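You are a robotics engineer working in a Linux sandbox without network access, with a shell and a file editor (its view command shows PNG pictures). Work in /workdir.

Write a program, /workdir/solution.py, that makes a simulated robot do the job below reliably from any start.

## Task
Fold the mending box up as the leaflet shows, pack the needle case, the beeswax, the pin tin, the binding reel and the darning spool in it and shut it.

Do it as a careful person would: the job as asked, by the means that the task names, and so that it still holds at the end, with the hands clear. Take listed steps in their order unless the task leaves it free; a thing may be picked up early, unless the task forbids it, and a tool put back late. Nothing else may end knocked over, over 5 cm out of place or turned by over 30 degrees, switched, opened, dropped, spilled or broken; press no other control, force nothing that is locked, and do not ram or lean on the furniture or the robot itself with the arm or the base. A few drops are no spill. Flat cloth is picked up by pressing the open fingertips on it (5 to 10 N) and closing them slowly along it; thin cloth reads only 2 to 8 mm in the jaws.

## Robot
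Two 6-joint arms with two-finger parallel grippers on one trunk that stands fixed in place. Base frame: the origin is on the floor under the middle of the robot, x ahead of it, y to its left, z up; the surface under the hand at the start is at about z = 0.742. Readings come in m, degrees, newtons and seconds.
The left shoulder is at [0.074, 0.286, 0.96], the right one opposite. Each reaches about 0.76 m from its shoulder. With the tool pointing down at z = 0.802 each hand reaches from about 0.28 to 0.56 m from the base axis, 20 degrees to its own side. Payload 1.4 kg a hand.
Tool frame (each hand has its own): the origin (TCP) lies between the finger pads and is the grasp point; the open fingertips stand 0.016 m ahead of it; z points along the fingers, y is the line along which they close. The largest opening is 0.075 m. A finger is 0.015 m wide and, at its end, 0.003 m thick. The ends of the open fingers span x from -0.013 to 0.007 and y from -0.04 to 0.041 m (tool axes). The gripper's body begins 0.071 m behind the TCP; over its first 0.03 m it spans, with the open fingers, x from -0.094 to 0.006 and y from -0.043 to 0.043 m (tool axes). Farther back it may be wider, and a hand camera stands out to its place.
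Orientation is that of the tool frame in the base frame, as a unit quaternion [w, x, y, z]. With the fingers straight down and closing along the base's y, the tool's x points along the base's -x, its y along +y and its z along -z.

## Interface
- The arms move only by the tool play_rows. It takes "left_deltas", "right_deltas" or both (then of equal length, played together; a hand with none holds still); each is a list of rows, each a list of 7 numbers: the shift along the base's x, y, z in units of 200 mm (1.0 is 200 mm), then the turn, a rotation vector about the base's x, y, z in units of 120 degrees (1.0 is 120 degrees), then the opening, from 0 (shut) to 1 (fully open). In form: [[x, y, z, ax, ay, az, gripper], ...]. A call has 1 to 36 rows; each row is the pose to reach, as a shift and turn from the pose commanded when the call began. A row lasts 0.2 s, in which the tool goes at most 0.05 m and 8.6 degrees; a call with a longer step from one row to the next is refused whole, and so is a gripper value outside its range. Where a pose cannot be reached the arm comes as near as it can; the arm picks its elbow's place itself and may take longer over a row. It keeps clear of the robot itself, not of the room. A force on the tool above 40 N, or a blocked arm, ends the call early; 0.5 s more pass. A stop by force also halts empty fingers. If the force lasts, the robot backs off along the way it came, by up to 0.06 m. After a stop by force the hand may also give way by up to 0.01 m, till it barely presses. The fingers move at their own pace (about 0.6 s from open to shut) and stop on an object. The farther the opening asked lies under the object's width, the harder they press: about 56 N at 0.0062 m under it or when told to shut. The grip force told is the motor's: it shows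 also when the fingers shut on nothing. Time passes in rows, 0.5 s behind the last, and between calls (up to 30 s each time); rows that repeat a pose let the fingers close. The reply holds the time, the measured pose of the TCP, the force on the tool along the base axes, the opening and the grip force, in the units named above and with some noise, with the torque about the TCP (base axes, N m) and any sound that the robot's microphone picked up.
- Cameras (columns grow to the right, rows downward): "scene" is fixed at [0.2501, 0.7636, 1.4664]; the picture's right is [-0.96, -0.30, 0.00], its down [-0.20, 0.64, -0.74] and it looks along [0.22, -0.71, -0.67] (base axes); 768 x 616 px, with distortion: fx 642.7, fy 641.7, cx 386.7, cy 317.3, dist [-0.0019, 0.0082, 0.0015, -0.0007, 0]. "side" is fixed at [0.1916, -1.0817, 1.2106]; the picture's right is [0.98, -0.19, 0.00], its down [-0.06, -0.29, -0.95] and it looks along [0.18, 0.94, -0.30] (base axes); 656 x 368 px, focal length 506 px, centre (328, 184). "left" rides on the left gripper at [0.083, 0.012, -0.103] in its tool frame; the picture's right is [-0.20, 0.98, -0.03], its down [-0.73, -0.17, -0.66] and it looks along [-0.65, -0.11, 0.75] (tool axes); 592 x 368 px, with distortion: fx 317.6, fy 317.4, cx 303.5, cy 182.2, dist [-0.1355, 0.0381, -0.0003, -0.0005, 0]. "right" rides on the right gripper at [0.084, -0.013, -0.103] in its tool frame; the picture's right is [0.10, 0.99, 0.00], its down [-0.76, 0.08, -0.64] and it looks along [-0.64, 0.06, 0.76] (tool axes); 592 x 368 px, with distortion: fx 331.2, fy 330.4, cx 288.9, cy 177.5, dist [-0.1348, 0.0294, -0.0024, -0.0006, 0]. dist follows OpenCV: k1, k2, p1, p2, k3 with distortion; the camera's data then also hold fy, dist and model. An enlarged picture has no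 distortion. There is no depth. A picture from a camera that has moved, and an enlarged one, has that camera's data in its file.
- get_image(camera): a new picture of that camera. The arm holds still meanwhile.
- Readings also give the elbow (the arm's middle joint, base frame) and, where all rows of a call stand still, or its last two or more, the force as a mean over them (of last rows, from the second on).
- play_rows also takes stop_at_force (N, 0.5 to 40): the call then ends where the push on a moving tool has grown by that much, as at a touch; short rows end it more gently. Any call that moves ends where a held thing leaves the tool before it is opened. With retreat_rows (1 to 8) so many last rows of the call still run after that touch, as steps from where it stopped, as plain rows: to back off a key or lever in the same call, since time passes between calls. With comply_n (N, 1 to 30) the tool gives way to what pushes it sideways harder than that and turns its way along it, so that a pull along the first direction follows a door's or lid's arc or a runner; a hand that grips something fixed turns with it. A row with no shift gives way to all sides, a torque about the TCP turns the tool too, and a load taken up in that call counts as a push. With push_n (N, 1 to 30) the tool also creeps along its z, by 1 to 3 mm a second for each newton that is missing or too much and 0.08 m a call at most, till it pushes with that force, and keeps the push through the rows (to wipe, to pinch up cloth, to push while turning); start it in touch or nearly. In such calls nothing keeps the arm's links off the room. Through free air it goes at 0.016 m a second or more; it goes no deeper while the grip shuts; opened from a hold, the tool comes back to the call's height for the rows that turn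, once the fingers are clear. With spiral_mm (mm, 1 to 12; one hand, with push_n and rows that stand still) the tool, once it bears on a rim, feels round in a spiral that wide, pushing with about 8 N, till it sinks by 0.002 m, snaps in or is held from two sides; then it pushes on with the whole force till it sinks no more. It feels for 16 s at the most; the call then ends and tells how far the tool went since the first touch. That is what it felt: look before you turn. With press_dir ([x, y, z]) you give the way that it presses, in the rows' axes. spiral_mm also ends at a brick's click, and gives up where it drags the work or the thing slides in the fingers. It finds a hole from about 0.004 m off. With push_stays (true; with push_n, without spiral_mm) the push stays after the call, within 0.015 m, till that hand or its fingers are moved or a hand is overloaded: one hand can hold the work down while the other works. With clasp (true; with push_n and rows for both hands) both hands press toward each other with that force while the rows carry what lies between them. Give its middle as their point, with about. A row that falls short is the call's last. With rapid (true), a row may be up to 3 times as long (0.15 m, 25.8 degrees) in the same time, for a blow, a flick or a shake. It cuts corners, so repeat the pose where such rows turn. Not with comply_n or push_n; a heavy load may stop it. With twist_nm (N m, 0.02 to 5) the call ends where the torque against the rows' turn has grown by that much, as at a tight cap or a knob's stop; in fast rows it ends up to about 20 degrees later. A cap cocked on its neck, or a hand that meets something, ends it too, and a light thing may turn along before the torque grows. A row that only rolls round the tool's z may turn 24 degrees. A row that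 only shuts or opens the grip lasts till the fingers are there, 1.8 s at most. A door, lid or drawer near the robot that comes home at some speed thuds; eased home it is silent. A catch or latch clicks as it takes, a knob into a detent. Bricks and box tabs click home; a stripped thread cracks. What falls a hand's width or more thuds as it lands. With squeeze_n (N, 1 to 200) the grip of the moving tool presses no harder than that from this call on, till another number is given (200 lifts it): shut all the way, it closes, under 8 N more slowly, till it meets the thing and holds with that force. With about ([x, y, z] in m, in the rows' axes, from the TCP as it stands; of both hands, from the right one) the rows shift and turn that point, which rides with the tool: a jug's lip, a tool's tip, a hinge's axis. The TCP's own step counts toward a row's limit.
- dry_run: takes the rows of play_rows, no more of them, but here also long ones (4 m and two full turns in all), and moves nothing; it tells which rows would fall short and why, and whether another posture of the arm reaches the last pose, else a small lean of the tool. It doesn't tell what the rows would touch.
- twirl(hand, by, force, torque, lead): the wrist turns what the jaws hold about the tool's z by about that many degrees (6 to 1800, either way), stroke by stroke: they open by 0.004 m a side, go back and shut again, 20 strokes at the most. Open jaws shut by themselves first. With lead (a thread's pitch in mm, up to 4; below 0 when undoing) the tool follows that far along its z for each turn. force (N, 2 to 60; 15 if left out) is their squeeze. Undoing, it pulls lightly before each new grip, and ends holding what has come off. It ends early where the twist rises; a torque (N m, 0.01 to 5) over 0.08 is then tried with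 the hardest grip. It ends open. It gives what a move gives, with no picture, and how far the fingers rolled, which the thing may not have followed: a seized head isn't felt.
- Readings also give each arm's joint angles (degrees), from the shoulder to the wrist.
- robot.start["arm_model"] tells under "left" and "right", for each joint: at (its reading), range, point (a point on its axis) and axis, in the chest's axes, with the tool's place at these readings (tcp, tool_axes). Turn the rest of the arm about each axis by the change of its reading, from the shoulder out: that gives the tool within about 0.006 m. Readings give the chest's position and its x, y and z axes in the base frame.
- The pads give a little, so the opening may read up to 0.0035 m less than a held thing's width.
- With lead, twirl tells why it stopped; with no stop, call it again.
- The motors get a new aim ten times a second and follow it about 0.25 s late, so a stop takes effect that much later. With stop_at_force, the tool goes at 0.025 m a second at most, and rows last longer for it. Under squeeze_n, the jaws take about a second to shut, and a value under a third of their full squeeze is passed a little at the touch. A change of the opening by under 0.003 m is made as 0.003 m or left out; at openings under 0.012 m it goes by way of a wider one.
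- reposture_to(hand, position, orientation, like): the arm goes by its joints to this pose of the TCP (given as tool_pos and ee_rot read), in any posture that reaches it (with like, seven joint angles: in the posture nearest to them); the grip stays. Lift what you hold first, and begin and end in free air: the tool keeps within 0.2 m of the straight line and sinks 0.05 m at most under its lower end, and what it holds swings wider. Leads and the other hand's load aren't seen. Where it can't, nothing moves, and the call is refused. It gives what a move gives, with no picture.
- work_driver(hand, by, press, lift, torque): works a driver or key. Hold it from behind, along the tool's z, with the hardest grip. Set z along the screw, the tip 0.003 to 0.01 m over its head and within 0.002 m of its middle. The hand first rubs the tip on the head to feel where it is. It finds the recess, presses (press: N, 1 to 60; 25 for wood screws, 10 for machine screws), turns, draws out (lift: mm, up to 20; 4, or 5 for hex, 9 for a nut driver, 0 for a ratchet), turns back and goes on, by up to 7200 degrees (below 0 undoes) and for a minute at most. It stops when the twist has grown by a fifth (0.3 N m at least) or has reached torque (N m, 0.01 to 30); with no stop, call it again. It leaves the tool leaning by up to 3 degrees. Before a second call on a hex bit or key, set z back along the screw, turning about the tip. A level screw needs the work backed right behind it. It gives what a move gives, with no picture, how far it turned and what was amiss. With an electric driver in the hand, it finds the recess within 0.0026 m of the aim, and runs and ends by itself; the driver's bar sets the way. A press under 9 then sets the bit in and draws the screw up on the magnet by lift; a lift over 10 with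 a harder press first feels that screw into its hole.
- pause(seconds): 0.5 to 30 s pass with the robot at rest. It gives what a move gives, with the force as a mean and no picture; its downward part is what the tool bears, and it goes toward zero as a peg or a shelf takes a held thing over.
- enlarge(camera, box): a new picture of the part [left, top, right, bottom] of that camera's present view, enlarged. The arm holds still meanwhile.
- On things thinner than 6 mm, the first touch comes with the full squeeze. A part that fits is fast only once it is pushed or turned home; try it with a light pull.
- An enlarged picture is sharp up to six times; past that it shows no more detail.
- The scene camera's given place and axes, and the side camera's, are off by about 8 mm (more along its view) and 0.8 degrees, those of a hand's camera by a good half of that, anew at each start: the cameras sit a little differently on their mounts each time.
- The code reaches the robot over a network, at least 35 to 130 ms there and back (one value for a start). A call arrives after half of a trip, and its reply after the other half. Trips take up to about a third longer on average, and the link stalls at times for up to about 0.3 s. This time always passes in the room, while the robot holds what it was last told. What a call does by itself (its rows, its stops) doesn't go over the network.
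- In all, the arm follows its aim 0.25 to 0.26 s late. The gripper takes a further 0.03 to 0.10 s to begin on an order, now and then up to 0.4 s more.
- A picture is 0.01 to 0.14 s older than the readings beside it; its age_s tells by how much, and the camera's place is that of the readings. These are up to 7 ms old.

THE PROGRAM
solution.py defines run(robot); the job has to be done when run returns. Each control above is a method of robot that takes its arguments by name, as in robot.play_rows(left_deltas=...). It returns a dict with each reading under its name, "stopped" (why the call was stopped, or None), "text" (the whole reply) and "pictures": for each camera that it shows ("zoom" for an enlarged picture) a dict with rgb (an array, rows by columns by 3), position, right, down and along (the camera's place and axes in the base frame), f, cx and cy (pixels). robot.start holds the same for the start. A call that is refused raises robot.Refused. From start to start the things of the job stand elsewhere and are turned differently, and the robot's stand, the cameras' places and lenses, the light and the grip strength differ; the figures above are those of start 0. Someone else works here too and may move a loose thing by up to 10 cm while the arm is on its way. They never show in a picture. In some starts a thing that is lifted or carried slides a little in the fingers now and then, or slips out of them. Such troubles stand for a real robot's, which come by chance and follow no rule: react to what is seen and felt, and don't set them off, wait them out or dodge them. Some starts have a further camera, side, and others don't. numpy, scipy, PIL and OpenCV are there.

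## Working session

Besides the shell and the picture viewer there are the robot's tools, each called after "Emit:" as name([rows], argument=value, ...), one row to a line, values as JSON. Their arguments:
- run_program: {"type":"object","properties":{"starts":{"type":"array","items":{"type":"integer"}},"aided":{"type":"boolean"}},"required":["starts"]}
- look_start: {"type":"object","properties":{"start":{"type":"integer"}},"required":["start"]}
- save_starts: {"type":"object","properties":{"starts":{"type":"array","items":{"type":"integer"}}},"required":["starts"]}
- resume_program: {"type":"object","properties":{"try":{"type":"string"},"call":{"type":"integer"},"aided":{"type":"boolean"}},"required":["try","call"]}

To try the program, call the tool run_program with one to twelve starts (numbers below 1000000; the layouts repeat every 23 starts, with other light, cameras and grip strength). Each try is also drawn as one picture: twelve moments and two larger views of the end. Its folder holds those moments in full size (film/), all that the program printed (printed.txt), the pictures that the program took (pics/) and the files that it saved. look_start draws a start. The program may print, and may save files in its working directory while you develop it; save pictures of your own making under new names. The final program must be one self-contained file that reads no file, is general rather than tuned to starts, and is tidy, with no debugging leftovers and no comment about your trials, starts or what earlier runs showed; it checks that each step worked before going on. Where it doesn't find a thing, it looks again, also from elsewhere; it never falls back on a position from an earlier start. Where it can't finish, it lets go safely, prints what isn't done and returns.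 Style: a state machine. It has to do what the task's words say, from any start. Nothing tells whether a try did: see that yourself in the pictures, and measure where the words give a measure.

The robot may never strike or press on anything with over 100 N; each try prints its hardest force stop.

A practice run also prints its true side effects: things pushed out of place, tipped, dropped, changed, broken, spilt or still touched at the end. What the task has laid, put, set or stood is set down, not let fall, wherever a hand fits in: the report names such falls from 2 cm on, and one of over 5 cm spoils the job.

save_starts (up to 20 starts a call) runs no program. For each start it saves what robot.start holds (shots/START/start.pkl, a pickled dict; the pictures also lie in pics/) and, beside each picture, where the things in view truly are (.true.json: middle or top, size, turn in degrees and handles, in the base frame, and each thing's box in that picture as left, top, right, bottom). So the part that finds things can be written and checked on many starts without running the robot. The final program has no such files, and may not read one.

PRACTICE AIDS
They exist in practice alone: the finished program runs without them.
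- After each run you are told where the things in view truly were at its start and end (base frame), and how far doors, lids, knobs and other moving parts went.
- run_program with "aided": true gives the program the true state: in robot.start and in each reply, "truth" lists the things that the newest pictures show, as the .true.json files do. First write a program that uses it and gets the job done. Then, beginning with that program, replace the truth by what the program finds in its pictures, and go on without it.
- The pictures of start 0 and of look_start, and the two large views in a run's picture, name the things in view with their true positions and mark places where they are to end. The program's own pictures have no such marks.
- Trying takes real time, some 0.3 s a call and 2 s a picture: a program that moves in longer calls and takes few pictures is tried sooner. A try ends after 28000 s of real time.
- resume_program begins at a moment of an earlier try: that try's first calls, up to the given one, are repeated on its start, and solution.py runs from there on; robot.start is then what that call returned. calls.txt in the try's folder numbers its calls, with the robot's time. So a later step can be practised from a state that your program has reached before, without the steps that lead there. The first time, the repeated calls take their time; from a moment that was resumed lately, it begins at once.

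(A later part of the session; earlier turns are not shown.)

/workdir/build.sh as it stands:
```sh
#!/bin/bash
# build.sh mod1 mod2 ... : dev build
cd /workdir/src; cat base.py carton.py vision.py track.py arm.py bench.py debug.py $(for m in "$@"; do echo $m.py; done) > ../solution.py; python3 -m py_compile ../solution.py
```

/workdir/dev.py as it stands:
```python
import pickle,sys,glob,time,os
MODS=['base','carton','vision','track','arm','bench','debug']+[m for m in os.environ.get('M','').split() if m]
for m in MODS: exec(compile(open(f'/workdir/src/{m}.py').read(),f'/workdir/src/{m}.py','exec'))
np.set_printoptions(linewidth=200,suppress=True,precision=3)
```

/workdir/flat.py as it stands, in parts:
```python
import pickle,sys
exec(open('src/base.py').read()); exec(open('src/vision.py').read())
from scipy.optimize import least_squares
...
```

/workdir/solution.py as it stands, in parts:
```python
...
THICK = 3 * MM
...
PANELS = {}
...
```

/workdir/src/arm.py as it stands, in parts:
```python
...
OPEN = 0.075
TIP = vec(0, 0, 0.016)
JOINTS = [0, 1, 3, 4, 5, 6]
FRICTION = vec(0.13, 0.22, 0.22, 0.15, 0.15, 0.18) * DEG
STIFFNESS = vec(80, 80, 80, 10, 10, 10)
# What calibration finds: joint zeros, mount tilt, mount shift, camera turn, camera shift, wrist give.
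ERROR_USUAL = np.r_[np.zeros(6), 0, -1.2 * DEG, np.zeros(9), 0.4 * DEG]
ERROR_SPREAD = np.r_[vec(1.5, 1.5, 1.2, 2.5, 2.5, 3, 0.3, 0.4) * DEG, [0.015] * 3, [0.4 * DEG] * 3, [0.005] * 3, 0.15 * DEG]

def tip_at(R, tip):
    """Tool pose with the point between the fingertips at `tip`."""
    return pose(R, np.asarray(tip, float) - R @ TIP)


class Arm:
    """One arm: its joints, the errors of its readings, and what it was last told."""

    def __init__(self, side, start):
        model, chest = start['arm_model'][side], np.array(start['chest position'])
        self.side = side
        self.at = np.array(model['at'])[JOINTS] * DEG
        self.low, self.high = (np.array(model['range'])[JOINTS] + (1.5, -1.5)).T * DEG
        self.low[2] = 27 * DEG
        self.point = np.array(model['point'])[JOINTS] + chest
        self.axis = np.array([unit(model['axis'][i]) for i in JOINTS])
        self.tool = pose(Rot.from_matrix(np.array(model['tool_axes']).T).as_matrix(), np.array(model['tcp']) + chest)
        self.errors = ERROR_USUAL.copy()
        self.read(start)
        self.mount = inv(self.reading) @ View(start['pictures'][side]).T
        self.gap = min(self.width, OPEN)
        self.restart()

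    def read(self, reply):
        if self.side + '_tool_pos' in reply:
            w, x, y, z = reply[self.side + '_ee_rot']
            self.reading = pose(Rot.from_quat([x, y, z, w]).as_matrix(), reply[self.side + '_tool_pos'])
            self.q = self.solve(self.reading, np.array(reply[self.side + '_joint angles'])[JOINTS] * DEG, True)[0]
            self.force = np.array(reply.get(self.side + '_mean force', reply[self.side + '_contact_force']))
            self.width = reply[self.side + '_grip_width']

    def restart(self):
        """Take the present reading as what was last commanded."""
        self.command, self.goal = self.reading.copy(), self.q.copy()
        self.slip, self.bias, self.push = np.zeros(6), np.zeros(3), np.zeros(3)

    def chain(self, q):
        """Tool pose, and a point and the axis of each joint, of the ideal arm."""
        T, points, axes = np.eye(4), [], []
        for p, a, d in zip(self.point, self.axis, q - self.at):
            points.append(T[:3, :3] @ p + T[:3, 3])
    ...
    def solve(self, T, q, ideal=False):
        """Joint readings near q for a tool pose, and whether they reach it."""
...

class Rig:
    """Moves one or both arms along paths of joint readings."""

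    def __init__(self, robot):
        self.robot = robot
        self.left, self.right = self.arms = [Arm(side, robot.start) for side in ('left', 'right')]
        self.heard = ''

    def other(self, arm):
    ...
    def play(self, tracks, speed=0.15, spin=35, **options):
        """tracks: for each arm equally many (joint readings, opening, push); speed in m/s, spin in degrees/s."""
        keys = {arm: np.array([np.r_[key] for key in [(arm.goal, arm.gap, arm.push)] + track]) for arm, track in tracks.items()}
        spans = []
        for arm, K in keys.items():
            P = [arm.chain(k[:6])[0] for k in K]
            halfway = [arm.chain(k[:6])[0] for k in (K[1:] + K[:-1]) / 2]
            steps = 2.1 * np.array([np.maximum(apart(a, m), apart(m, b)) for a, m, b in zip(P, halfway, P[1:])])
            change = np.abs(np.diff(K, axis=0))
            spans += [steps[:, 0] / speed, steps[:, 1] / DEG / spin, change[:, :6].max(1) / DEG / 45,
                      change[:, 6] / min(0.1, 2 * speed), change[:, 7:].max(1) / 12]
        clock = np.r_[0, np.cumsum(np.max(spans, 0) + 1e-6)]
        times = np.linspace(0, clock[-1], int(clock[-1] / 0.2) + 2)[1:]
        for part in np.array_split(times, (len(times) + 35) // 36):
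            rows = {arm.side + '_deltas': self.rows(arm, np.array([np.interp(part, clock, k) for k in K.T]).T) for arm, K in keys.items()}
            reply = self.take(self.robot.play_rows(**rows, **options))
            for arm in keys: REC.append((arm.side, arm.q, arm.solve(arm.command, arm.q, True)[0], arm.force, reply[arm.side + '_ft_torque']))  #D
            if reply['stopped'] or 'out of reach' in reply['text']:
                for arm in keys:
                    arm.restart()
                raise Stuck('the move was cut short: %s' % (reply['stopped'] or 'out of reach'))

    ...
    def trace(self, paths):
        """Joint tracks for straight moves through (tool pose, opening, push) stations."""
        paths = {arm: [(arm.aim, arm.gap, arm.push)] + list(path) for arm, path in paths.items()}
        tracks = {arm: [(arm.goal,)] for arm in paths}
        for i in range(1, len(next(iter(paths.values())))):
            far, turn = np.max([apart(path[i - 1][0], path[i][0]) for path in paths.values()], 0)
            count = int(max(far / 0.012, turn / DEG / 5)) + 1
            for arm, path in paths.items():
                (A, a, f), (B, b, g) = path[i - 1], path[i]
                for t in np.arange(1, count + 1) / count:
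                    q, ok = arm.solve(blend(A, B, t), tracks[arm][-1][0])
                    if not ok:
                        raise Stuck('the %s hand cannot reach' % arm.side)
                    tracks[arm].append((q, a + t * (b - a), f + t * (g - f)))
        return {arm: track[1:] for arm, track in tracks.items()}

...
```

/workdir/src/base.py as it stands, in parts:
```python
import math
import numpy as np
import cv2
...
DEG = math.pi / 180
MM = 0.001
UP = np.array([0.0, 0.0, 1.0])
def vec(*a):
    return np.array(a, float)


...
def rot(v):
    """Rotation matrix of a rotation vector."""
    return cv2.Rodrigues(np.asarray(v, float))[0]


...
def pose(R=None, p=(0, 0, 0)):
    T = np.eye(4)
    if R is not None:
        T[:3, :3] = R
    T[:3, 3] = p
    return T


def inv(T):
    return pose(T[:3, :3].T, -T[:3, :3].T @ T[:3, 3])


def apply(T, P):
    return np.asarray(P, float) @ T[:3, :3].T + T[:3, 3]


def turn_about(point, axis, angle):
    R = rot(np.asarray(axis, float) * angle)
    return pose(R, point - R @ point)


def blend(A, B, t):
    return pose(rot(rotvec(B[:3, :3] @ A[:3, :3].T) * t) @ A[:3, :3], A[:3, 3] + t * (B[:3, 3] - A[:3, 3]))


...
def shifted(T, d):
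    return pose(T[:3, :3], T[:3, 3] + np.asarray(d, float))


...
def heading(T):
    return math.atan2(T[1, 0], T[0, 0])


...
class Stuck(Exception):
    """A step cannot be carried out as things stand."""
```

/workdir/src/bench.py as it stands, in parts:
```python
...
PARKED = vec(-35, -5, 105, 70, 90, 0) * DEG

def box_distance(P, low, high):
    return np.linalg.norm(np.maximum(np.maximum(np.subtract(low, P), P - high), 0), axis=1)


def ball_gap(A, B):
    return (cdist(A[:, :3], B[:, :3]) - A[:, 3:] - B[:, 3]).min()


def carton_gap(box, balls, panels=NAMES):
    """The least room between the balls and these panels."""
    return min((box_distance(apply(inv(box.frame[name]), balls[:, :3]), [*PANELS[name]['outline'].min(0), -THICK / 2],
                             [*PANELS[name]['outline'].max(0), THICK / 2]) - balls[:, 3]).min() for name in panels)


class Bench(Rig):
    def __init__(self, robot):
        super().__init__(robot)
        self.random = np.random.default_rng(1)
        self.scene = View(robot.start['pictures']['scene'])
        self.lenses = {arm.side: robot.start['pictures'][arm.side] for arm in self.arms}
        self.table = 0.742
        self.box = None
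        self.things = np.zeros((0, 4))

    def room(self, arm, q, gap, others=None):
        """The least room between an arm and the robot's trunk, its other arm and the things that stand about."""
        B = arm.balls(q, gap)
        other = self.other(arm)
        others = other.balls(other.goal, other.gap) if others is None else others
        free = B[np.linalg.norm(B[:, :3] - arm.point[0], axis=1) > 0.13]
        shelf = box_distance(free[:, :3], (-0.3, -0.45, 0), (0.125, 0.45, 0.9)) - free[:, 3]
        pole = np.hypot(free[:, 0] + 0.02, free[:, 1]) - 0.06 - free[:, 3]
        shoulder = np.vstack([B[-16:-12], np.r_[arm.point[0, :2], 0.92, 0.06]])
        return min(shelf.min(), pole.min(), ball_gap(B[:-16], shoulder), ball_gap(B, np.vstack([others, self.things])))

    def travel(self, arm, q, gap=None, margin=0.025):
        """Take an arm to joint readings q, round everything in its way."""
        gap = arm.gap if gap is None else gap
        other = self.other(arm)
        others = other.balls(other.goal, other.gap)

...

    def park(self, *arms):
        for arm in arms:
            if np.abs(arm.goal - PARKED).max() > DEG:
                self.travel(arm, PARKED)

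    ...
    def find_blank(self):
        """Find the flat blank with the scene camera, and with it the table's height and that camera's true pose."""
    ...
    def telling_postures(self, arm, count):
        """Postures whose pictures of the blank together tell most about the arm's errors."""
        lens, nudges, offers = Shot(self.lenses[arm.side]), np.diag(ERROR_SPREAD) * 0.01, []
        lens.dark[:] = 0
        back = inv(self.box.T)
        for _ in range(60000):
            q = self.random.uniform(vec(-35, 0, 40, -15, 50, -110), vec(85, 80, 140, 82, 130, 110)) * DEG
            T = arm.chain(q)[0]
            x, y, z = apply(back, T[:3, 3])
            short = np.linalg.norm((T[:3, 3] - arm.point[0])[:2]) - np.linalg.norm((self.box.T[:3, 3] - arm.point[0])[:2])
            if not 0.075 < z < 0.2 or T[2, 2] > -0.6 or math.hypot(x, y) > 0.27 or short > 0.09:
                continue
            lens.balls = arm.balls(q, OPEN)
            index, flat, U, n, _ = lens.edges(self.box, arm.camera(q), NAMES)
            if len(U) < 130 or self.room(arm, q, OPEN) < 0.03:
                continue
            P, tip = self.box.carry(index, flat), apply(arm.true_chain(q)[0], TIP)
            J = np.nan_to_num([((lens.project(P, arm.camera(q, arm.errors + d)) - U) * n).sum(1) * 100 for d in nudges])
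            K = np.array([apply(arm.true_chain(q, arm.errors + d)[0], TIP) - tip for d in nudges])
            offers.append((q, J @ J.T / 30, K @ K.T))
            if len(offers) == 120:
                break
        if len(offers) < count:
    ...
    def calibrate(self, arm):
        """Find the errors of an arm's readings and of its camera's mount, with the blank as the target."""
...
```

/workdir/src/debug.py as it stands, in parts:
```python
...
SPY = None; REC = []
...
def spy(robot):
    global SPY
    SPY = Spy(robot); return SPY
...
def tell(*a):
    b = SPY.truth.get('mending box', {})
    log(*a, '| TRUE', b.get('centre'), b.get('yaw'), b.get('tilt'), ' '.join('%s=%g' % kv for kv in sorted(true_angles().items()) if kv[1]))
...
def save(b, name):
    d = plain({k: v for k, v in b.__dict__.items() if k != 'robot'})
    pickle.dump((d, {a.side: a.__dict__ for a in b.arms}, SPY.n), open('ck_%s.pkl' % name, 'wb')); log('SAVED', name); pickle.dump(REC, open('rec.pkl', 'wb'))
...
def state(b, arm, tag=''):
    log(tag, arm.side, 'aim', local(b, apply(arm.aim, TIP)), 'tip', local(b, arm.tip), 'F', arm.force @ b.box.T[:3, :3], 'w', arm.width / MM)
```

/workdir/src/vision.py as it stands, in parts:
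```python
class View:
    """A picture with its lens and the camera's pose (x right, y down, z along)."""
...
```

```bash
cd /workdir && mkdir -p old && cp src/arm.py old/arm1.py && cp src/bench.py old/bench1.py && mv src/arm0.py old/ && python3 - <<'E'
s=open('src/arm.py').read()
a=s.index("def tip_at"); b=s.index("class Rig:")
new='''def tip_at(R, tip):
    """Tool pose with the point between the fingertips at `tip`."""
    return pose(R, np.asarray(tip, float) - R @ TIP)


def slanted(out, angle):
    """Direction at this angle from the vertical toward `out`."""
    return out * np.sin(angle)[..., None] + UP * np.cos(angle)[..., None]


def level_axes(yaw):
    c, s = np.cos(yaw), np.sin(yaw)
    return np.stack([c, s, 0 * c], -1), np.stack([-s, c, 0 * c], -1)


class Arm:
    """One arm: its joints, the errors of its readings, and what it was last told. Takes arrays of postures."""

    def __init__(self, side, start):
        model, chest = start['arm_model'][side], np.array(start['chest position'])
        at, p = np.array(model['at'])[JOINTS] * DEG, np.array(model['point'])[JOINTS] + chest
        self.side = side
        self.low, self.high = (np.array(model['range'])[JOINTS] + (1.5, -1.5)).T * DEG
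        self.low[[2, 4]], self.high[4] = (27 * DEG, 12 * DEG), 168 * DEG
        self.base, out = vec(*p[0, :2], p[1, 2]), level_axes(-at[0])[0]
        self.lengths = np.linalg.norm([p[1] - self.base, p[2] - p[1], p[3] - p[2], np.cross(p[4] - p[3], model['axis'][JOINTS[4]])], axis=1)
        self.crank = at[1] + at[2] - math.atan2((p[3] - p[2]) @ out, (p[3] - p[2])[2])
        self.hand = np.zeros(3)
        self.hand = apply(inv(self.chain(at)[0]), model['tcp'] + chest)
        self.errors = ERROR_USUAL.copy()
        self.read(start)
        self.mount = inv(self.reading) @ View(start['pictures'][side]).T
        self.shape = self.hand_shape()
        self.gap = min(self.width, OPEN)
        self.restart()

    def read(self, reply):
        if self.side + '_tool_pos' in reply:
            w, x, y, z = reply[self.side + '_ee_rot']
            self.reading = pose(Rot.from_quat([x, y, z, w]).as_matrix(), reply[self.side + '_tool_pos'])
            self.q = self.inverse(self.reading)
            self.force = np.array(reply.get(self.side + '_mean force', reply[self.side + '_contact_force']))
            self.width = reply[self.side + '_grip_width']

    def restart(self):
        """Take the present reading as what was last commanded."""
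        self.command, self.goal = self.reading.copy(), self.q.copy()
        self.slip, self.bias, self.push = np.zeros(6), np.zeros(3), np.zeros(3)

    def chain(self, q):
        """Tool pose, and a point and the axis of each joint, of the ideal arm."""
        q = np.moveaxis(q, -1, 0)
        out, across = level_axes(-q[0])
        pitch = q[1] + q[2] + q[3]
        ahead, over = slanted(out, pitch), slanted(out, pitch - math.pi / 2)
        links = [0 * out, out, slanted(out, q[1]), slanted(out, q[1] + q[2] - self.crank), ahead, 0 * out]
        points = self.base + np.cumsum(np.stack(links, -2) * np.r_[0, self.lengths, 0][:, None], -2)
        z = ahead * np.sin(q[4])[..., None] - across * np.cos(q[4])[..., None]
        x = np.cross(z, over) * np.sin(q[5])[..., None] - over * np.cos(q[5])[..., None]
        T = np.zeros(z.shape[:-1] + (4, 4)) + np.eye(4)
        T[..., :3, :3] = np.stack([x, np.cross(z, x), z], -1)
        T[..., :3, 3] = points[..., 5, :] + T[..., :3, :3] @ self.hand
        return T, points, np.stack([0 * out - UP, across, across, across, over, -z], -2)

    def inverse(self, T):
        """The ideal arm's joints for a tool pose; the elbow comes out straight where it is too far."""
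        x, z = T[..., :3, 0], T[..., :3, 2]
        wrist = T[..., :3, 3] - T[..., :3, :3] @ self.hand - self.base
        yaw = np.arctan2(wrist[..., 1], wrist[..., 0])
        out, across = level_axes(yaw)
        pitch = np.arctan2((z * out).sum(-1), z[..., 2]) % (2 * math.pi)
        over = slanted(out, pitch - math.pi / 2)
        shoulder, upper, fore, last = self.lengths
        r, h = (wrist * out).sum(-1) - shoulder - last * np.sin(pitch), wrist[..., 2] - last * np.cos(pitch)
        elbow = np.arccos(np.clip((r * r + h * h - upper ** 2 - fore ** 2) / (2 * upper * fore), -1, 1))
        rise = np.arctan2(r, h) - np.arctan2(fore * np.sin(elbow), upper + fore * np.cos(elbow))
        return np.stack([-yaw, rise, elbow + self.crank, pitch - rise - elbow - self.crank, np.arccos(np.clip(-(z * across).sum(-1), -1, 1)),
                         np.arctan2((x * np.cross(z, over)).sum(-1), -(x * over).sum(-1))], -1)

    def faults(self, q, errors=None):
        """By how much the real joints differ from their readings, and the real mount from the ideal one."""
        e = self.errors if errors is None else errors
        pitch, load = q[..., 1:4].sum(-1), np.zeros(q.shape)
        load[..., 3], load[..., 4] = 1.3 * np.sin(pitch), -0.55 * np.cos(q[..., 4]) * np.cos(pitch)
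        return e[:6] + e[17] * load + 0.08 * DEG * np.tanh(load / 0.05), shifted(turn_about(self.base - 0.04 * UP, vec(e[6], e[7], 0), 1), e[8:11])

    def true_chain(self, q, errors=None):
        """The chain of the real arm, at joint readings q."""
        off, M = self.faults(q, errors)
        T, points, axes = self.chain(q + off)
        return M @ T, apply(M, points), axes @ M[:3, :3].T

    def reach(self, T):
        """The joint readings at which the real tool has this pose."""
        q = self.inverse(inv(self.faults(self.q)[1]) @ T)
        return q - self.faults(q - self.faults(q)[0])[0]

    def spare(self, q):
        """How far the joints are from their limits."""
        return np.minimum(q - self.low, self.high - q).min(-1)

    def camera(self, q, errors=None):
        e = self.errors if errors is None else errors
        return self.true_chain(q, e)[0] @ self.mount @ pose(rot(e[11:14]), e[14:17])

    @property
    def T(self):
        return self.true_chain(self.q)[0]

    @property
    def aim(self):
        return self.true_chain(self.goal)[0]

    @property
    def tip(self):
        return apply(self.T, TIP)

    def lean(self, q, push):
        """How far each joint must be sent beyond q for the fingertips to push with this force."""
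        T, points, axes = self.chain(q)
        tip = T[..., :3, :3] @ TIP + T[..., :3, 3]
        return (np.cross(axes, tip[..., None, :] - points) * push[..., None, :]).sum(-1) / STIFFNESS

    def hand_shape(self):
        """Balls that cover the shut hand: x, y, z and radius in the tool frame, and which way each goes as it opens."""
        balls = []
        for back, radius, across in ((2, 2, (4, 0, -5)), (8, 2.5, (4, -3, -10)), (16, 3, (3, -6, -15)), (25, 4, (2, -9, -20)),
                                     (36, 6, (0, -13, -26)), (49, 9, (-3, -18, -33)), (63, 12, (-6, -25, -44)),
                                     (79, 14, (-8, -32, -56, -80))):
            balls += [(x, m * radius, 16 - back, radius, m) for x in across for m in (1, -1)]
        balls += [(x, y, -82, 13, 0) for x in (-6, -31, -57, -82) for y in (-31, 0, 31)]
        balls += [(-44, 0, z, 31, 0) for z in (-112, -140, -168)] + [(-80, 0, -103, 14, 0)]
        lens = self.mount[:3, 3] / MM - 12 * self.mount[:3, 2]
        balls += [(*(lens + t * (vec(-16, 0, -122) - lens)), 18 if t == 0 else 8, 0) for t in np.arange(0, 1, 0.17)]
        return np.array(balls) * (MM, MM, MM, MM, 0.5)

    def hand_balls(self, T, gap):
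        local = self.shape[:, :3] + np.multiply.outer(gap, self.shape[:, 4:] * (0, 1, 0))
        P = local @ np.swapaxes(T[..., :3, :3], -1, -2) + T[..., None, :3, 3]
        return np.concatenate([P, 0 * P[..., :1] + self.shape[:, 3:4]], -1)

    def link_balls(self, q):
        _, p, axes = self.true_chain(q)
        p, axes = np.moveaxis(p, -2, 0), np.moveaxis(axes, -2, 0)
        bulge = 0.05 * np.cross(p[3] - p[2], axes[2]) / self.lengths[2]
        links = [(p[j] + t * (p[j + 1] - p[j]), 0.048) for j in (1, 2) for t in np.linspace(0, 1, 6)]
        links += [(p[2] + t * (p[3] - p[2]) + (1 - t) * bulge, 0.04) for t in (0.25, 0.5)]
        links += [(p[4] + 0.06 * axes[4], 0.038), ((p[3] + p[4]) / 2 + 0.02 * axes[4], 0.04)]
        return np.stack([np.concatenate([P, 0 * P[..., :1] + radius], -1) for P, radius in links], -2)

    def balls(self, q, gap):
        """Balls that cover the whole arm in the base frame, the upper arm's first."""
        return np.concatenate([self.link_balls(q), self.hand_balls(self.true_chain(q)[0], gap)], -2)


'''
s=s[:a]+new+s[b:]
s=s.replace("""                    q, ok = arm.solve(blend(A, B, t), tracks[arm][-1][0])
                    if not ok:
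""","""                    q = arm.reach(blend(A, B, t))
                    if arm.spare(q) < 0:
""").replace("arm.solve(arm.command, arm.q, True)[0]","arm.inverse(arm.command)")
open('src/arm.py','w').write(s)
E
cat > /tmp/t.py <<'E'
import sys; sys.path.insert(0,'/workdir')
from dev import *
New=Arm
exec(open('/workdir/old/arm1.py').read())
st=pickle.load(open('/workdir/shots/0/start.pkl','rb'))
for side in ('left','right'):
    a=Arm(side,st); n=New(side,st); print(n.lengths,n.crank/DEG,n.hand,(n.q-a.q)/DEG)
    n.errors=a.errors=ERROR_USUAL+np.random.randn(18)*ERROR_SPREAD
    Q=np.random.uniform(vec(-50,0,30,-80,15,-110),vec(50,80,120,80,165,110),(200,6))*DEG
    T=n.true_chain(Q)[0]
    print(np.abs(T-np.array([a.true_chain(q)[0] for q in Q])).max(), np.percentile(np.abs(n.reach(T)-Q).max(1)/DEG,[50,90,100]))
    print(np.abs(n.lean(Q,vec(1,2,3)+0*Q[:,:3])-np.array([a.lean(q,vec(1,2,3)) for q in Q])).max())
    B=n.balls(Q[0],.03); A=a.balls(Q[0],.03); print(np.abs(np.roll(A,16,0)-B).max(), n.balls(Q,Q[:,0]*0+.03).shape,n.balls(Q,.03).shape)
E
python3 /tmp/t.py
```

```text
[0.02  0.264 0.252 0.074] 13.762204897362622 [0.044 0.    0.166] [-0.001 -0.003  0.004 -0.004 -0.001  0.   ]
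0.0001718863446942276 [  0.   0. 360.]
4.320069754362721e-05
0.00046274505745791394 (200, 88, 4) (200, 88, 4)
[0.02  0.264 0.252 0.074] 13.733724070076681 [0.044 0.053 0.166] [ 0.187  0.032  0.047 -0.041  0.456  0.186]
1.995892245325328 [  0.   0. 360.]
0.08514437781036457
0.3492729507548558 (200, 88, 4) (200, 88, 4)
```

```bash
cd /workdir && python3 - <<'E'
import pickle
for s in (0,5):
  m=pickle.load(open(f'shots/{s}/start.pkl','rb'))['arm_model']['right']
  for k in ('at','range','axis','tool_axes'): print(k,m[k])
E
```

```text
at [4.27, 16.34, 0.0, 91.44, 72.55, 89.78, 4.3]
range [[-148.0, 173.0], [-88.0, 118.0], [0.0, 0.0], [2.0, 175.0], [-88.0, 88.0], [2.0, 178.0], [-118.0, 118.0]]
axis [[0.0, 0.0, 1.0], [-0.0745, 0.9972, 0.0], [0.0, 0.0, 0.0], [-0.0745, 0.9972, 0.0], [-0.0745, 0.9972, 0.0], [-0.9972, -0.0745, 0.0058], [-0.0061, 0.0034, -1.0]]
tool_axes [[-1.0, 0.0005, 0.0061], [0.0005, 1.0, 0.0034], [-0.0061, 0.0034, -1.0]]
at [-31.89, 5.12, 0.0, 104.61, 69.98, 90.66, -31.8]
range [[-148.0, 173.0], [-88.0, 118.0], [0.0, 0.0], [2.0, 175.0], [-88.0, 88.0], [2.0, 178.0], [-118.0, 118.0]]
axis [[0.0, 0.0, 1.0], [0.5283, 0.849, 0.0], [0.0, 0.0, 0.0], [0.5283, 0.849, 0.0], [0.5283, 0.849, 0.0], [-0.849, 0.5283, -0.0051], [-0.0018, -0.0125, -0.9999]]
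tool_axes [[-1.0, 0.0016, 0.0018], [0.0016, 0.9999, -0.0125], [-0.0018, -0.0125, -0.9999]]
```

```bash
cd /workdir && python3 - <<'E'
s=open('src/arm.py').read()
for a,b in [("self.side = side\n","self.side, self.mirror = side, -np.sign(model['axis'][0][2])\n"),
("level_axes(-at[0])[0]","level_axes(-self.mirror * at[0])[0]"),
("        q = np.moveaxis(q, -1, 0)\n        out, across = level_axes(-q[0])","        q, m = np.moveaxis(q, -1, 0), self.mirror\n        out, across = level_axes(-m * q[0])"),
("- across * np.cos(q[4])","- m * across * np.cos(q[4])"),
("x = np.cross(z, over) * np.sin","x = m * np.cross(z, over) * np.sin"),
("[0 * out - UP, across, across, across, over, -z]","[0 * out - m * UP, across, across, across, m * over, -m * z]"),
("x, z = T[..., :3, 0], T[..., :3, 2]","x, z, m = T[..., :3, 0], T[..., :3, 2], self.mirror"),
("[-yaw, rise,","[-m * yaw, rise,"),("np.clip(-(z * across)","np.clip(-m * (z * across)"),("np.arctan2((x * np.cross","np.arctan2(m * (x * np.cross"),
("0.06 * axes[4]","0.06 * self.mirror * axes[4]"),("0.02 * axes[4]","0.02 * self.mirror * axes[4]")]:
    assert a in s,a
    s=s.replace(a,b)
open('src/arm.py','w').write(s)
E
python3 /tmp/t.py
```

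```text
[0.02  0.264 0.252 0.074] 13.762204897362622 [0.044 0.    0.166] [-0.001 -0.003  0.004 -0.004 -0.001  0.   ]
0.00015402729219093914 [  0.   0. 360.]
4.589780446556668e-05
0.00040323141868636725 (200, 88, 4) (200, 88, 4)
[0.02  0.264 0.252 0.074] 13.778599550656432 [ 0.044 -0.     0.166] [ 0.     0.004 -0.004  0.004 -0.    -0.002]
0.0001476511631258448 [  0.   0. 360.]
3.9380801172292455e-05
0.0003634277694824495 (200, 88, 4) (200, 88, 4)
```

```bash
cd /workdir && python3 - <<'E'
s=open('src/bench.py').read()
a=s.index("def box_distance"); b=s.index("    def park(")
new='''def box_distance(P, low, high):
    return np.linalg.norm(np.maximum(np.maximum(np.subtract(low, P), P - high), 0), axis=-1)


def ball_gap(A, B):
    """The least room between each set of balls in A and the one set B."""
    return ((cdist(A.reshape(-1, 4)[:, :3], B[:, :3]) - B[:, 3]).min(1).reshape(A.shape[:-1]) - A[..., 3]).min(-1)


def panel_gaps(frames, balls):
    """The room between each ball and each panel, as [..., ball, panel]."""
    gaps = []
    for i, panel in enumerate(PANELS.values()):
        F = frames[..., i, :3, :]
        local = (balls[..., :3] - F[..., None, :, 3]) @ F[..., :3]
        gaps.append(box_distance(local, [*panel['outline'].min(0), -THICK / 2], [*panel['outline'].max(0), THICK / 2]) - balls[..., 3])
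    return np.stack(gaps, -1)


class Bench(Rig):
    def __init__(self, robot):
        super().__init__(robot)
        self.random = np.random.default_rng(1)
        self.scene = View(robot.start['pictures']['scene'])
        self.lenses = {arm.side: robot.start['pictures'][arm.side] for arm in self.arms}
        self.table = 0.742
        self.box = None
        self.things = np.array([[9, 9, 9, 0.0]])

    def room(self, arm, B):
        """The least room between an arm's balls and the robot's trunk, its own shoulder and the things that stand about."""
        shelf = box_distance(B[..., :3], (-0.3, -0.45, 0), (0.125, 0.45, 0.9))
        trunk = np.minimum(shelf, np.hypot(B[..., 0] + 0.02, B[..., 1]) - 0.06) - B[..., 3]
        hand, shoulder = B[..., LINKS:, :], B[..., :4, :] + vec(0, 0, -0.04, 0.012) * np.eye(4)[:, :1]
        own = np.linalg.norm(hand[..., None, :3] - shoulder[..., None, :, :3], axis=-1) - hand[..., 3:] - shoulder[..., None, :, 3]
        return np.min([trunk[..., 3:].min(-1), own.min((-1, -2)), ball_gap(B, self.things) + 0.012], 0)

    def travel(self, arm, q, gap=None, margin=0.025):
        """Take an arm to joint readings q, round everything in its way."""
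        gap = arm.gap if gap is None else gap
        other = self.other(arm)
        others = np.vstack([other.balls(p, other.gap) for p in (other.q, other.goal + other.lean(other.goal, other.push))])

        def room(P):
            B = arm.balls(P, gap)
            B = np.concatenate([B, arm.balls(P, arm.gap)[:, LINKS:LINKS + FINGERS]], 1)
            return np.stack([self.room(arm, B), ball_gap(B, others), (B[..., 2] - B[..., 3]).min(-1) - self.table,
                             panel_gaps(self.box.stack, B).min((1, 2)) if self.box else np.ones(len(P))], 1)

        ends = np.array([arm.goal, q])
        least = np.minimum(room(ends) - 2 * MM, margin)

        def passable(a, b):
            P = np.linspace(a, b, int(np.abs(b - a) @ vec(0.55, 0.55, 0.4, 0.22, 0.2, 0.13) / 0.015) + 2)
            needed = np.minimum(margin, least + 0.06 * np.abs(P[:, None] - ends).max(2, keepdims=True)).min(1)
            return all((room(P[k]) >= needed[k]).all() for k in (slice(1, None, 8), slice(None)))

        def raised(p, height):
            return np.clip(arm.reach(shifted(arm.true_chain(p)[0], UP * height)), arm.low, arm.high)

        def routes():
            yield [q]
            for height in (0.04, 0.09, 0.15):
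                yield [raised(arm.goal, height), raised(q, height), q]
            for tries in range(400):
                ups = [raised(p, self.random.uniform(0, 0.12)) for p in (arm.goal, q)]
                via = np.mean(ups, 0) + self.random.uniform() * (PARKED - np.mean(ups, 0)) * (0, 1, 1, 0, 0, 0)
                via = np.clip(via + self.random.normal(size=6) * (5 + tries / 10) * DEG, arm.low, arm.high)
                yield [[via, q], [ups[0], via, ups[1], q], [via, ups[1], q], [ups[0], via, q]][tries % 4]

        for route in routes():
            if all(passable(a, b) for a, b in zip([arm.goal] + route, route)):
                return self.play({arm: [(p, gap, np.zeros(3)) for p in route]}, 0.22, 40)
        raise Stuck('no free way for the %s arm' % arm.side)

'''
s=s[:a]+new+s[b:]
s=s.replace("""        for _ in range(60000):
            q = self.random.uniform(vec(-35, 0, 40, -15, 50, -110), vec(85, 80, 140, 82, 130, 110)) * DEG
            T = arm.chain(q)[0]
""","""        tries = self.random.uniform(vec(-35, 0, 40, -15, 50, -110), vec(85, 80, 140, 82, 130, 110), (60000, 6)) * DEG
        others = self.other(arm).balls(self.other(arm).goal, OPEN)
        for q, T in zip(tries, arm.chain(tries)[0]):
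""").replace("self.room(arm, q, OPEN) < 0.03","min(self.room(arm, lens.balls), ball_gap(lens.balls, others)) < 0.03")
open('src/bench.py','w').write(s)
s=open('src/arm.py').read()
s=s.replace("JOINTS = [0, 1, 3, 4, 5, 6]\n","JOINTS = [0, 1, 3, 4, 5, 6]\nLINKS, FINGERS, PADS = 16, 50, 36  # how many balls cover the arm's links, the fingers, and their front halves\n")
open('src/arm.py','w').write(s)
s=open('src/base.py').read()
s=s.replace("import math\n","import itertools\nimport math\nfrom collections import namedtuple\n\n")
open('src/base.py','w').write(s)
E
sed -n '/^def run/,$p' runs/009_start15/solution.py; cat runs/009_start15/log.txt | cut -c1-250| head -20
```

```text
def run(robot):
    b = Bench(spy(robot)); b.sideview = View(robot.start['pictures']['side'])
    b.park(*b.arms)
    b.find_blank(); tell('found', b.box.T[:3, 3] / MM, heading(b.box.T) / DEG)
    for arm in b.arms: b.calibrate(arm)
    tell('found', b.box.T[:3, 3] / MM, heading(b.box.T) / DEG)
    save(b, 'cal')
[4 4s] found [418.13 148.2  742.96] -83.52 | TRUE [0.429, 0.131, 0.738] -84.0 0 
[15 26s]   REPLY ["left hand out of reach, approached as far as the arm can: row 14 (row 14: the arm would meet the robot's body; short by 0.005 m and 2.0 degrees)"]
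[31 45s] cal left 10 [0.65 0.37 0.9  0.36 0.24 0.54 0.68 0.37 0.74 0.96] [-0.8   0.52  0.95 -0.22 -2.35 -3.76 -0.01 -1.26] [-8.18 16.6   3.82] [ 0.44 -0.02 -0.02] [5.07 0.85 1.48]
[55 84s] cal right 11 [0.96 0.72 0.84 0.44 0.73 0.59 0.6  0.48 0.67 0.34 0.79] [ 0.14  0.7  -0.1   1.24  0.5  -2.18 -0.25 -0.89] [-5.25 18.41  4.77] [ 0.33 -0.08 -0.1 ] [ 1.24 -4.52 -4.11]
[55 84s] found [418.15 148.17 742.96] -83.52 | TRUE [0.429, 0.131, 0.738] -84.0 0 
[55 84s] SAVED cal
```

```bash
cd /workdir && cat > src/e.py <<'E'

def run(robot):
    b = Bench(spy(robot))
    if 'side' in robot.start['pictures']: b.sideview = View(robot.start['pictures']['side'])
    b.park(*b.arms)
    b.find_blank(); tell('found', b.box.T[:3, 3] / MM, heading(b.box.T) / DEG)
    for arm in b.arms: b.calibrate(arm)
    tell('found', b.box.T[:3, 3] / MM, heading(b.box.T) / DEG)
    b.truth0 = SPY.truth; b.box0 = b.box
    save(b, 'cal')
E
./build.sh e
```

```text
(no output)
```

Emit:
run_program(starts=[0,15,18], aided=true)

```text
start 0: the program crashed; ended at 7 s after 4 calls; force stops 0; side effects: none; picture: runs/023_start0/film.png
truly, at the start (base frame, m): mending box middle [0.393, 0.149, 0.744], turned -24.0 degrees; needle case middle [0.455, -0.146, 0.759], turned -168.0 degrees; mending box inside top [0.394, 0.15, 0.745], turned -24.0 degrees; beeswax middle [0.452, -0.228, 0.761], turned 29.0 degrees; pin tin middle [0.549, -0.106, 0.761], turned 166.0 degrees; binding reel middle [0.601, -0.211, 0.762], turned 114.0 degrees; darning spool middle [0.553, -0.208, 0.765], turned -119.0 degrees; mending box left front ear middle [0.25, 0.102, 0.744], turned to -0.0 degrees (shut 90.0, open 0.0); mending box inner wall middle [0.334, 0.013, 0.744], turned to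 0.0 degrees (shut 90.0, open 0.0); mending box wall top middle [0.344, 0.036, 0.744], turned to -0.0 degrees (shut 90.0, open 0.0); mending box front wall middle [0.354, 0.059, 0.744], turned to -0.0 degrees (shut 90.0, open 0.0); mending box left side middle [0.29, 0.194, 0.744], turned to 0.0 degrees (shut 90.0, open 0.0); mending box right front ear middle [0.457, 0.012, 0.744], turned to -0.0 degrees (shut 90.0, open 0.0); notions board middle [0.524, -0.178, 0.747], turned -101.0 degrees; mending box right side middle [0.497, 0.103, 0.744], turned to 0.0 degrees (shut 90.0, open 0.0); mending box left back ear middle [0.329, 0.283, 0.744], turned to 0.0 degrees (shut 90.0, open 0.0)
truly, at the end (base frame, m): mending box middle [0.393, 0.149, 0.744], turned -24.0 degrees; needle case middle [0.455, -0.146, 0.759], turned -168.0 degrees; mending box inside top [0.394, 0.15, 0.745], turned -24.0 degrees; beeswax middle [0.452, -0.228, 0.761], turned 29.0 degrees; pin tin middle [0.549, -0.106, 0.761], turned 166.0 degrees; binding reel middle [0.601, -0.211, 0.762], turned 114.0 degrees; darning spool middle [0.553, -0.208, 0.765], turned -119.0 degrees; mending box left lid wing middle [0.376, 0.368, 0.744], turned to 0.0 degrees (shut 90.0, open 0.0); mending box left back ear middle [0.329, 0.283, 0.744], turned to 0.0 degrees (shut 90.0, open 0.0); mending box lid middle [0.47, 0.324, 0.744], turned to 0.0 degrees (shut 90.0, open 0.0); mending box left side middle [0.29, 0.194, 0.744], turned to 0.0 degrees (shut 90.0, open 0.0); mending box lid flap middle [0.505, 0.405, 0.744], turned to 0.0 degrees (shut 90.0, open 0.0); mending box back wall middle [0.433, 0.239, 0.744], turned to -0.0 degrees (shut 90.0, open 0.0); mending box left front ear middle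 [0.25, 0.102, 0.744], turned to -0.0 degrees (shut 90.0, open 0.0); mending box right lid wing middle [0.566, 0.285, 0.744], turned to 0.0 degrees (shut 90.0, open 0.0); mending box right back ear middle [0.536, 0.193, 0.744], turned to 0.0 degrees (shut 90.0, open 0.0)
truly, parts that move: mending box left front ear turns from 90 (shut) to 0 (open) degrees: -0 at the start, -0 to -0 on the way, -0 at the end; mending box inner wall turns from 90 (shut) to 0 (open) degrees: 0 at the start, 0 to 0 on the way, 0 at the end; mending box wall top turns from 90 (shut) to 0 (open) degrees: -0 at the start, -0 to -0 on the way, -0 at the end; mending box front wall turns from 90 (shut) to 0 (open) degrees: -0 at the start, -0 to -0 on the way, -0 at the end; mending box left side turns from 90 (shut) to 0 (open) degrees: 0 at the start, 0 to 0 on the way, 0 at the end; mending box right front ear turns from 90 (shut) to 0 (open) degrees: -0 at the start, -0 to -0 on the way, -0 at the end; mending box right side turns from 90 (shut) to 0 (open) degrees: 0 at the start, 0 to 0 on the way, 0 at the end; mending box left back ear turns from 90 (shut) to 0 (open) degrees: 0 at the start, 0 to 0 on the way, 0 at the end
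Traceback (most recent call last):
  File "solution.py", line 919, in run
    for arm in b.arms: b.calibrate(arm)
                       ~~~~~~~~~~~^^^^^
  File "solution.py", line 836, in calibrate
    for q in self.telling_postures(arm, count):
             ~~~~~~~~~~~~~~~~~~~~~^^^^^^^^^^^^
  File "solution.py", line 792, in telling_postures
    short = np.linalg.norm((T[:3, 3] - arm.point[0])[:2]) - np.linalg.norm((self.box.T[:3, 3] - arm.point[0])[:2])
                                       ^^^^^^^^^
AttributeError: 'Arm' object has no attribute 'point'. Did you mean: 'mount'?

start 15: the program crashed; ended at 7 s after 4 calls; force stops 0; side effects: none; picture: runs/023_start15/film.png
truly, at the start (base frame, m): mending box middle [0.429, 0.131, 0.738], turned -84.0 degrees; needle case middle [0.561, -0.161, 0.755], turned -140.0 degrees; mending box inside top [0.431, 0.131, 0.74], turned -84.0 degrees; beeswax middle [0.521, -0.253, 0.755], turned -96.0 degrees; pin tin middle [0.437, -0.237, 0.756], turned -166.0 degrees; binding reel middle [0.414, -0.116, 0.756], turned 93.0 degrees; darning spool middle [0.47, -0.139, 0.76], turned 156.0 degrees; notions board middle [0.486, -0.185, 0.741], turned 50.0 degrees; mending box inner wall middle [0.282, 0.115, 0.738], turned to 0.0 degrees (shut 90.0, open 0.0); mending box wall top middle [0.307, 0.117, 0.738], turned to -0.0 degrees (shut 90.0, open 0.0); mending box front wall middle [0.331, 0.12, 0.738], turned to -0.0 degrees (shut 90.0, open 0.0); mending box right front ear middle [0.342, 0.008, 0.738], turned to -0.0 degrees (shut 90.0, open 0.0); mending box left front ear middle [0.317, 0.232, 0.738], turned to -0.0 degrees (shut 90.0, open 0.0); mending box right side middle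 [0.442, 0.019, 0.738], turned to 0.0 degrees (shut 90.0, open 0.0); mending box left side middle [0.416, 0.244, 0.738], turned to 0.0 degrees (shut 90.0, open 0.0); mending box back wall middle [0.527, 0.142, 0.738], turned to -0.0 degrees (shut 90.0, open 0.0)
truly, at the end (base frame, m): mending box middle [0.429, 0.131, 0.738], turned -84.0 degrees; needle case middle [0.561, -0.161, 0.755], turned -140.0 degrees; mending box inside top [0.431, 0.131, 0.74], turned -84.0 degrees; beeswax middle [0.521, -0.253, 0.755], turned -96.0 degrees; pin tin middle [0.437, -0.237, 0.756], turned -166.0 degrees; binding reel middle [0.414, -0.116, 0.756], turned 93.0 degrees; darning spool middle [0.47, -0.139, 0.76], turned 156.0 degrees; mending box left front ear middle [0.317, 0.232, 0.738], turned to -0.0 degrees (shut 90.0, open 0.0); mending box left side middle [0.416, 0.244, 0.738], turned to 0.0 degrees (shut 90.0, open 0.0); mending box left back ear middle [0.513, 0.254, 0.738], turned to 0.0 degrees (shut 90.0, open 0.0); mending box wall top middle [0.307, 0.117, 0.738], turned to -0.0 degrees (shut 90.0, open 0.0); mending box inner wall middle [0.282, 0.115, 0.738], turned to 0.0 degrees (shut 90.0, open 0.0); mending box front wall middle [0.331, 0.12, 0.738], turned to -0.0 degrees (shut 90.0, open 0.0); notions board middle [0.486, -0.185, 0.741], turned 50.0 degrees
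truly, parts that move: mending box inner wall turns from 90 (shut) to 0 (open) degrees: 0 at the start, 0 to 0 on the way, 0 at the end; mending box wall top turns from 90 (shut) to 0 (open) degrees: -0 at the start, -0 to -0 on the way, -0 at the end; mending box front wall turns from 90 (shut) to 0 (open) degrees: -0 at the start, -0 to -0 on the way, -0 at the end; mending box right front ear turns from 90 (shut) to 0 (open) degrees: -0 at the start, -0 to -0 on the way, -0 at the end; mending box left front ear turns from 90 (shut) to 0 (open) degrees: -0 at the start, -0 to -0 on the way, -0 at the end; mending box right side turns from 90 (shut) to 0 (open) degrees: 0 at the start, 0 to 0 on the way, 0 at the end; mending box left side turns from 90 (shut) to 0 (open) degrees: 0 at the start, 0 to 0 on the way, 0 at the end; mending box back wall turns from 90 (shut) to 0 (open) degrees: -0 at the start, -0 to -0 on the way, -0 at the end
Traceback (most recent call last):
  File "solution.py", line 919, in run
    for arm in b.arms: b.calibrate(arm)
                       ~~~~~~~~~~~^^^^^
  File "solution.py", line 836, in calibrate
    for q in self.telling_postures(arm, count):
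             ~~~~~~~~~~~~~~~~~~~~~^^^^^^^^^^^^
  File "solution.py", line 792, in telling_postures
    short = np.linalg.norm((T[:3, 3] - arm.point[0])[:2]) - np.linalg.norm((self.box.T[:3, 3] - arm.point[0])[:2])
                                       ^^^^^^^^^
AttributeError: 'Arm' object has no attribute 'point'. Did you mean: 'mount'?

start 18: the program crashed; ended at 7 s after 4 calls; force stops 0; side effects: none; picture: runs/023_start18/film.png
truly, at the start (base frame, m): mending box middle [0.409, 0.192, 0.742], turned -49.0 degrees; needle case middle [0.517, -0.211, 0.759], turned -22.0 degrees; mending box inside top [0.41, 0.193, 0.743], turned -49.0 degrees; beeswax middle [0.515, -0.129, 0.759], turned 44.0 degrees; pin tin middle [0.575, -0.125, 0.76], turned -82.0 degrees; binding reel middle [0.665, -0.204, 0.76], turned 62.0 degrees; darning spool middle [0.608, -0.204, 0.763], turned -128.0 degrees; mending box wall top middle [0.316, 0.111, 0.742], turned to -0.0 degrees (shut 90.0, open 0.0); mending box inner wall middle [0.298, 0.095, 0.742], turned to 0.0 degrees (shut 90.0, open 0.0); mending box front wall middle [0.335, 0.127, 0.742], turned to -0.0 degrees (shut 90.0, open 0.0); mending box right front ear middle [0.408, 0.041, 0.742], turned to -0.0 degrees (shut 90.0, open 0.0); mending box left front ear middle [0.259, 0.211, 0.742], turned to -0.0 degrees (shut 90.0, open 0.0); mending box right side middle [0.483, 0.106, 0.742], turned to 0.0 degrees (shut 90.0, open 0.0); mending box left side middle [0.335, 0.277, 0.742], turned to 0.0 degrees (shut 90.0, open 0.0); mending box back wall middle [0.483, 0.256, 0.742], turned to -0.0 degrees (shut 90.0, open 0.0); mending box right back ear middle [0.557, 0.171, 0.742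], turned to 0.0 degrees (shut 90.0, open 0.0)
truly, at the end (base frame, m): mending box middle [0.409, 0.192, 0.742], turned -49.0 degrees; needle case middle [0.517, -0.211, 0.759], turned -22.0 degrees; mending box inside top [0.41, 0.193, 0.743], turned -49.0 degrees; beeswax middle [0.515, -0.129, 0.759], turned 44.0 degrees; pin tin middle [0.575, -0.125, 0.76], turned -82.0 degrees; binding reel middle [0.665, -0.204, 0.76], turned 62.0 degrees; darning spool middle [0.608, -0.204, 0.763], turned -128.0 degrees; mending box left back ear middle [0.408, 0.341, 0.742], turned to 0.0 degrees (shut 90.0, open 0.0); mending box left side middle [0.335, 0.277, 0.742], turned to 0.0 degrees (shut 90.0, open 0.0); mending box left lid wing middle [0.487, 0.397, 0.742], turned to 0.0 degrees (shut 90.0, open 0.0); mending box left front ear middle [0.259, 0.211, 0.742], turned to -0.0 degrees (shut 90.0, open 0.0); mending box back wall middle [0.483, 0.256, 0.742], turned to -0.0 degrees (shut 90.0, open 0.0); mending box lid middle [0.553, 0.317, 0.742], turned to 0.0 degrees (shut 90.0, open 0.0); mending box front wall middle [0.335, 0.127, 0.742], turned to -0.0 degrees (shut 90.0, open 0.0); mending box wall top middle [0.316, 0.111, 0.742], turned to -0.0 degrees (shut 90.0, open 0.0); mending box inner wall middle [0.298, 0.095, 0.742], turned to 0.0 degrees (shut 90.0, open 0.0)
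truly, parts that move: mending box wall top turns from 90 (shut) to 0 (open) degrees: -0 at the start, -0 to -0 on the way, -0 at the end; mending box inner wall turns from 90 (shut) to 0 (open) degrees: 0 at the start, 0 to 0 on the way, 0 at the end; mending box front wall turns from 90 (shut) to 0 (open) degrees: -0 at the start, -0 to -0 on the way, -0 at the end; mending box right front ear turns from 90 (shut) to 0 (open) degrees: -0 at the start, -0 to -0 on the way, -0 at the end; mending box left front ear turns from 90 (shut) to 0 (open) degrees: -0 at the start, -0 to -0 on the way, -0 at the end; mending box right side turns from 90 (shut) to 0 (open) degrees: 0 at the start, 0 to 0 on the way, 0 at the end; mending box left side turns from 90 (shut) to 0 (open) degrees: 0 at the start, 0 to 0 on the way, 0 at the end; mending box back wall turns from 90 (shut) to 0 (open) degrees: -0 at the start, -0 to -0 on the way, -0 at the end
Traceback (most recent call last):
  File "solution.py", line 919, in run
    for arm in b.arms: b.calibrate(arm)
                       ~~~~~~~~~~~^^^^^
  File "solution.py", line 836, in calibrate
    for q in self.telling_postures(arm, count):
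             ~~~~~~~~~~~~~~~~~~~~~^^^^^^^^^^^^
  File "solution.py", line 792, in telling_postures
    short = np.linalg.norm((T[:3, 3] - arm.point[0])[:2]) - np.linalg.norm((self.box.T[:3, 3] - arm.point[0])[:2])
                                       ^^^^^^^^^
AttributeError: 'Arm' object has no attribute 'point'. Did you mean: 'mount'?
```

```bash
cd /workdir && sed -i 's/arm.point\[0\]/arm.base/g' src/bench.py && cat > mock.py <<'E'
# kinematic mock robot; exec'd after dev
class Mock:
    Refused = Exception
    def __init__(s, start):
        s.start = start; s.state = {k: v for k, v in start.items() if k != 'pictures'}; s.state.update(stopped=None, text=''); s.rows = 0; s.bench = None
        s.cmd = {}
        for side in ('left', 'right'):
            w, x, y, z = start[side + '_ee_rot']; s.cmd[side] = pose(Rot.from_quat([x, y, z, w]).as_matrix(), start[side + '_tool_pos'])
    def adopt(s, b):
        s.bench = b
        for a in b.arms: s.cmd[a.side] = a.command.copy(); s.show(a.side, a.reading)
    def show(s, side, T):
        x, y, z, w = Rot.from_matrix(T[:3, :3]).as_quat(); s.state[side + '_ee_rot'] = [w, x, y, z]; s.state[side + '_tool_pos'] = T[:3, 3].tolist()
    def play_rows(s, **kw):
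        for side in ('left', 'right'):
            rows = kw.get(side + '_deltas')
            if rows:
                assert 1 <= len(rows) <= 36 and np.isfinite(rows).all()
                r = np.array(rows[-1]); T = s.cmd[side]
                s.cmd[side] = T = pose(rot(r[3:6] * 120 * DEG) @ T[:3, :3], T[:3, 3] + r[:3] * 0.2)
                if s.bench: a = getattr(s.bench, side); T = a.chain(a.goal)[0]
                s.show(side, T); s.state[side + '_grip_width'] = max(r[6] * OPEN, 0.0021); n = len(rows)
        s.state['clock'] += 0.2 * n + 0.6
        return dict(s.state)
    def pause(s, seconds): s.state['clock'] += seconds; return dict(s.state)
    def get_image(s, camera): return dict(s.state, pictures=s.start['pictures'])
    def enlarge(s, camera, box): return dict(s.state, pictures={'zoom': s.start['pictures'][camera]})
E
python3 - <<'E'
from dev import *
exec(open('mock.py').read())
st=pickle.load(open('shots/0/start.pkl','rb'))
b=Bench(Mock(st)); t=time.time(); b.park(*b.arms); b.find_blank(); print(time.time()-t)
for arm in b.arms:
    for q in b.telling_postures(arm,11): b.travel(arm,q,OPEN)
    b.park(arm); print(time.time()-t)
E
```

```text
2.048144817352295
3.8065502643585205
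5.464887619018555
```

```bash
cd /workdir && ./build.sh e
```

```text
(no output)
```

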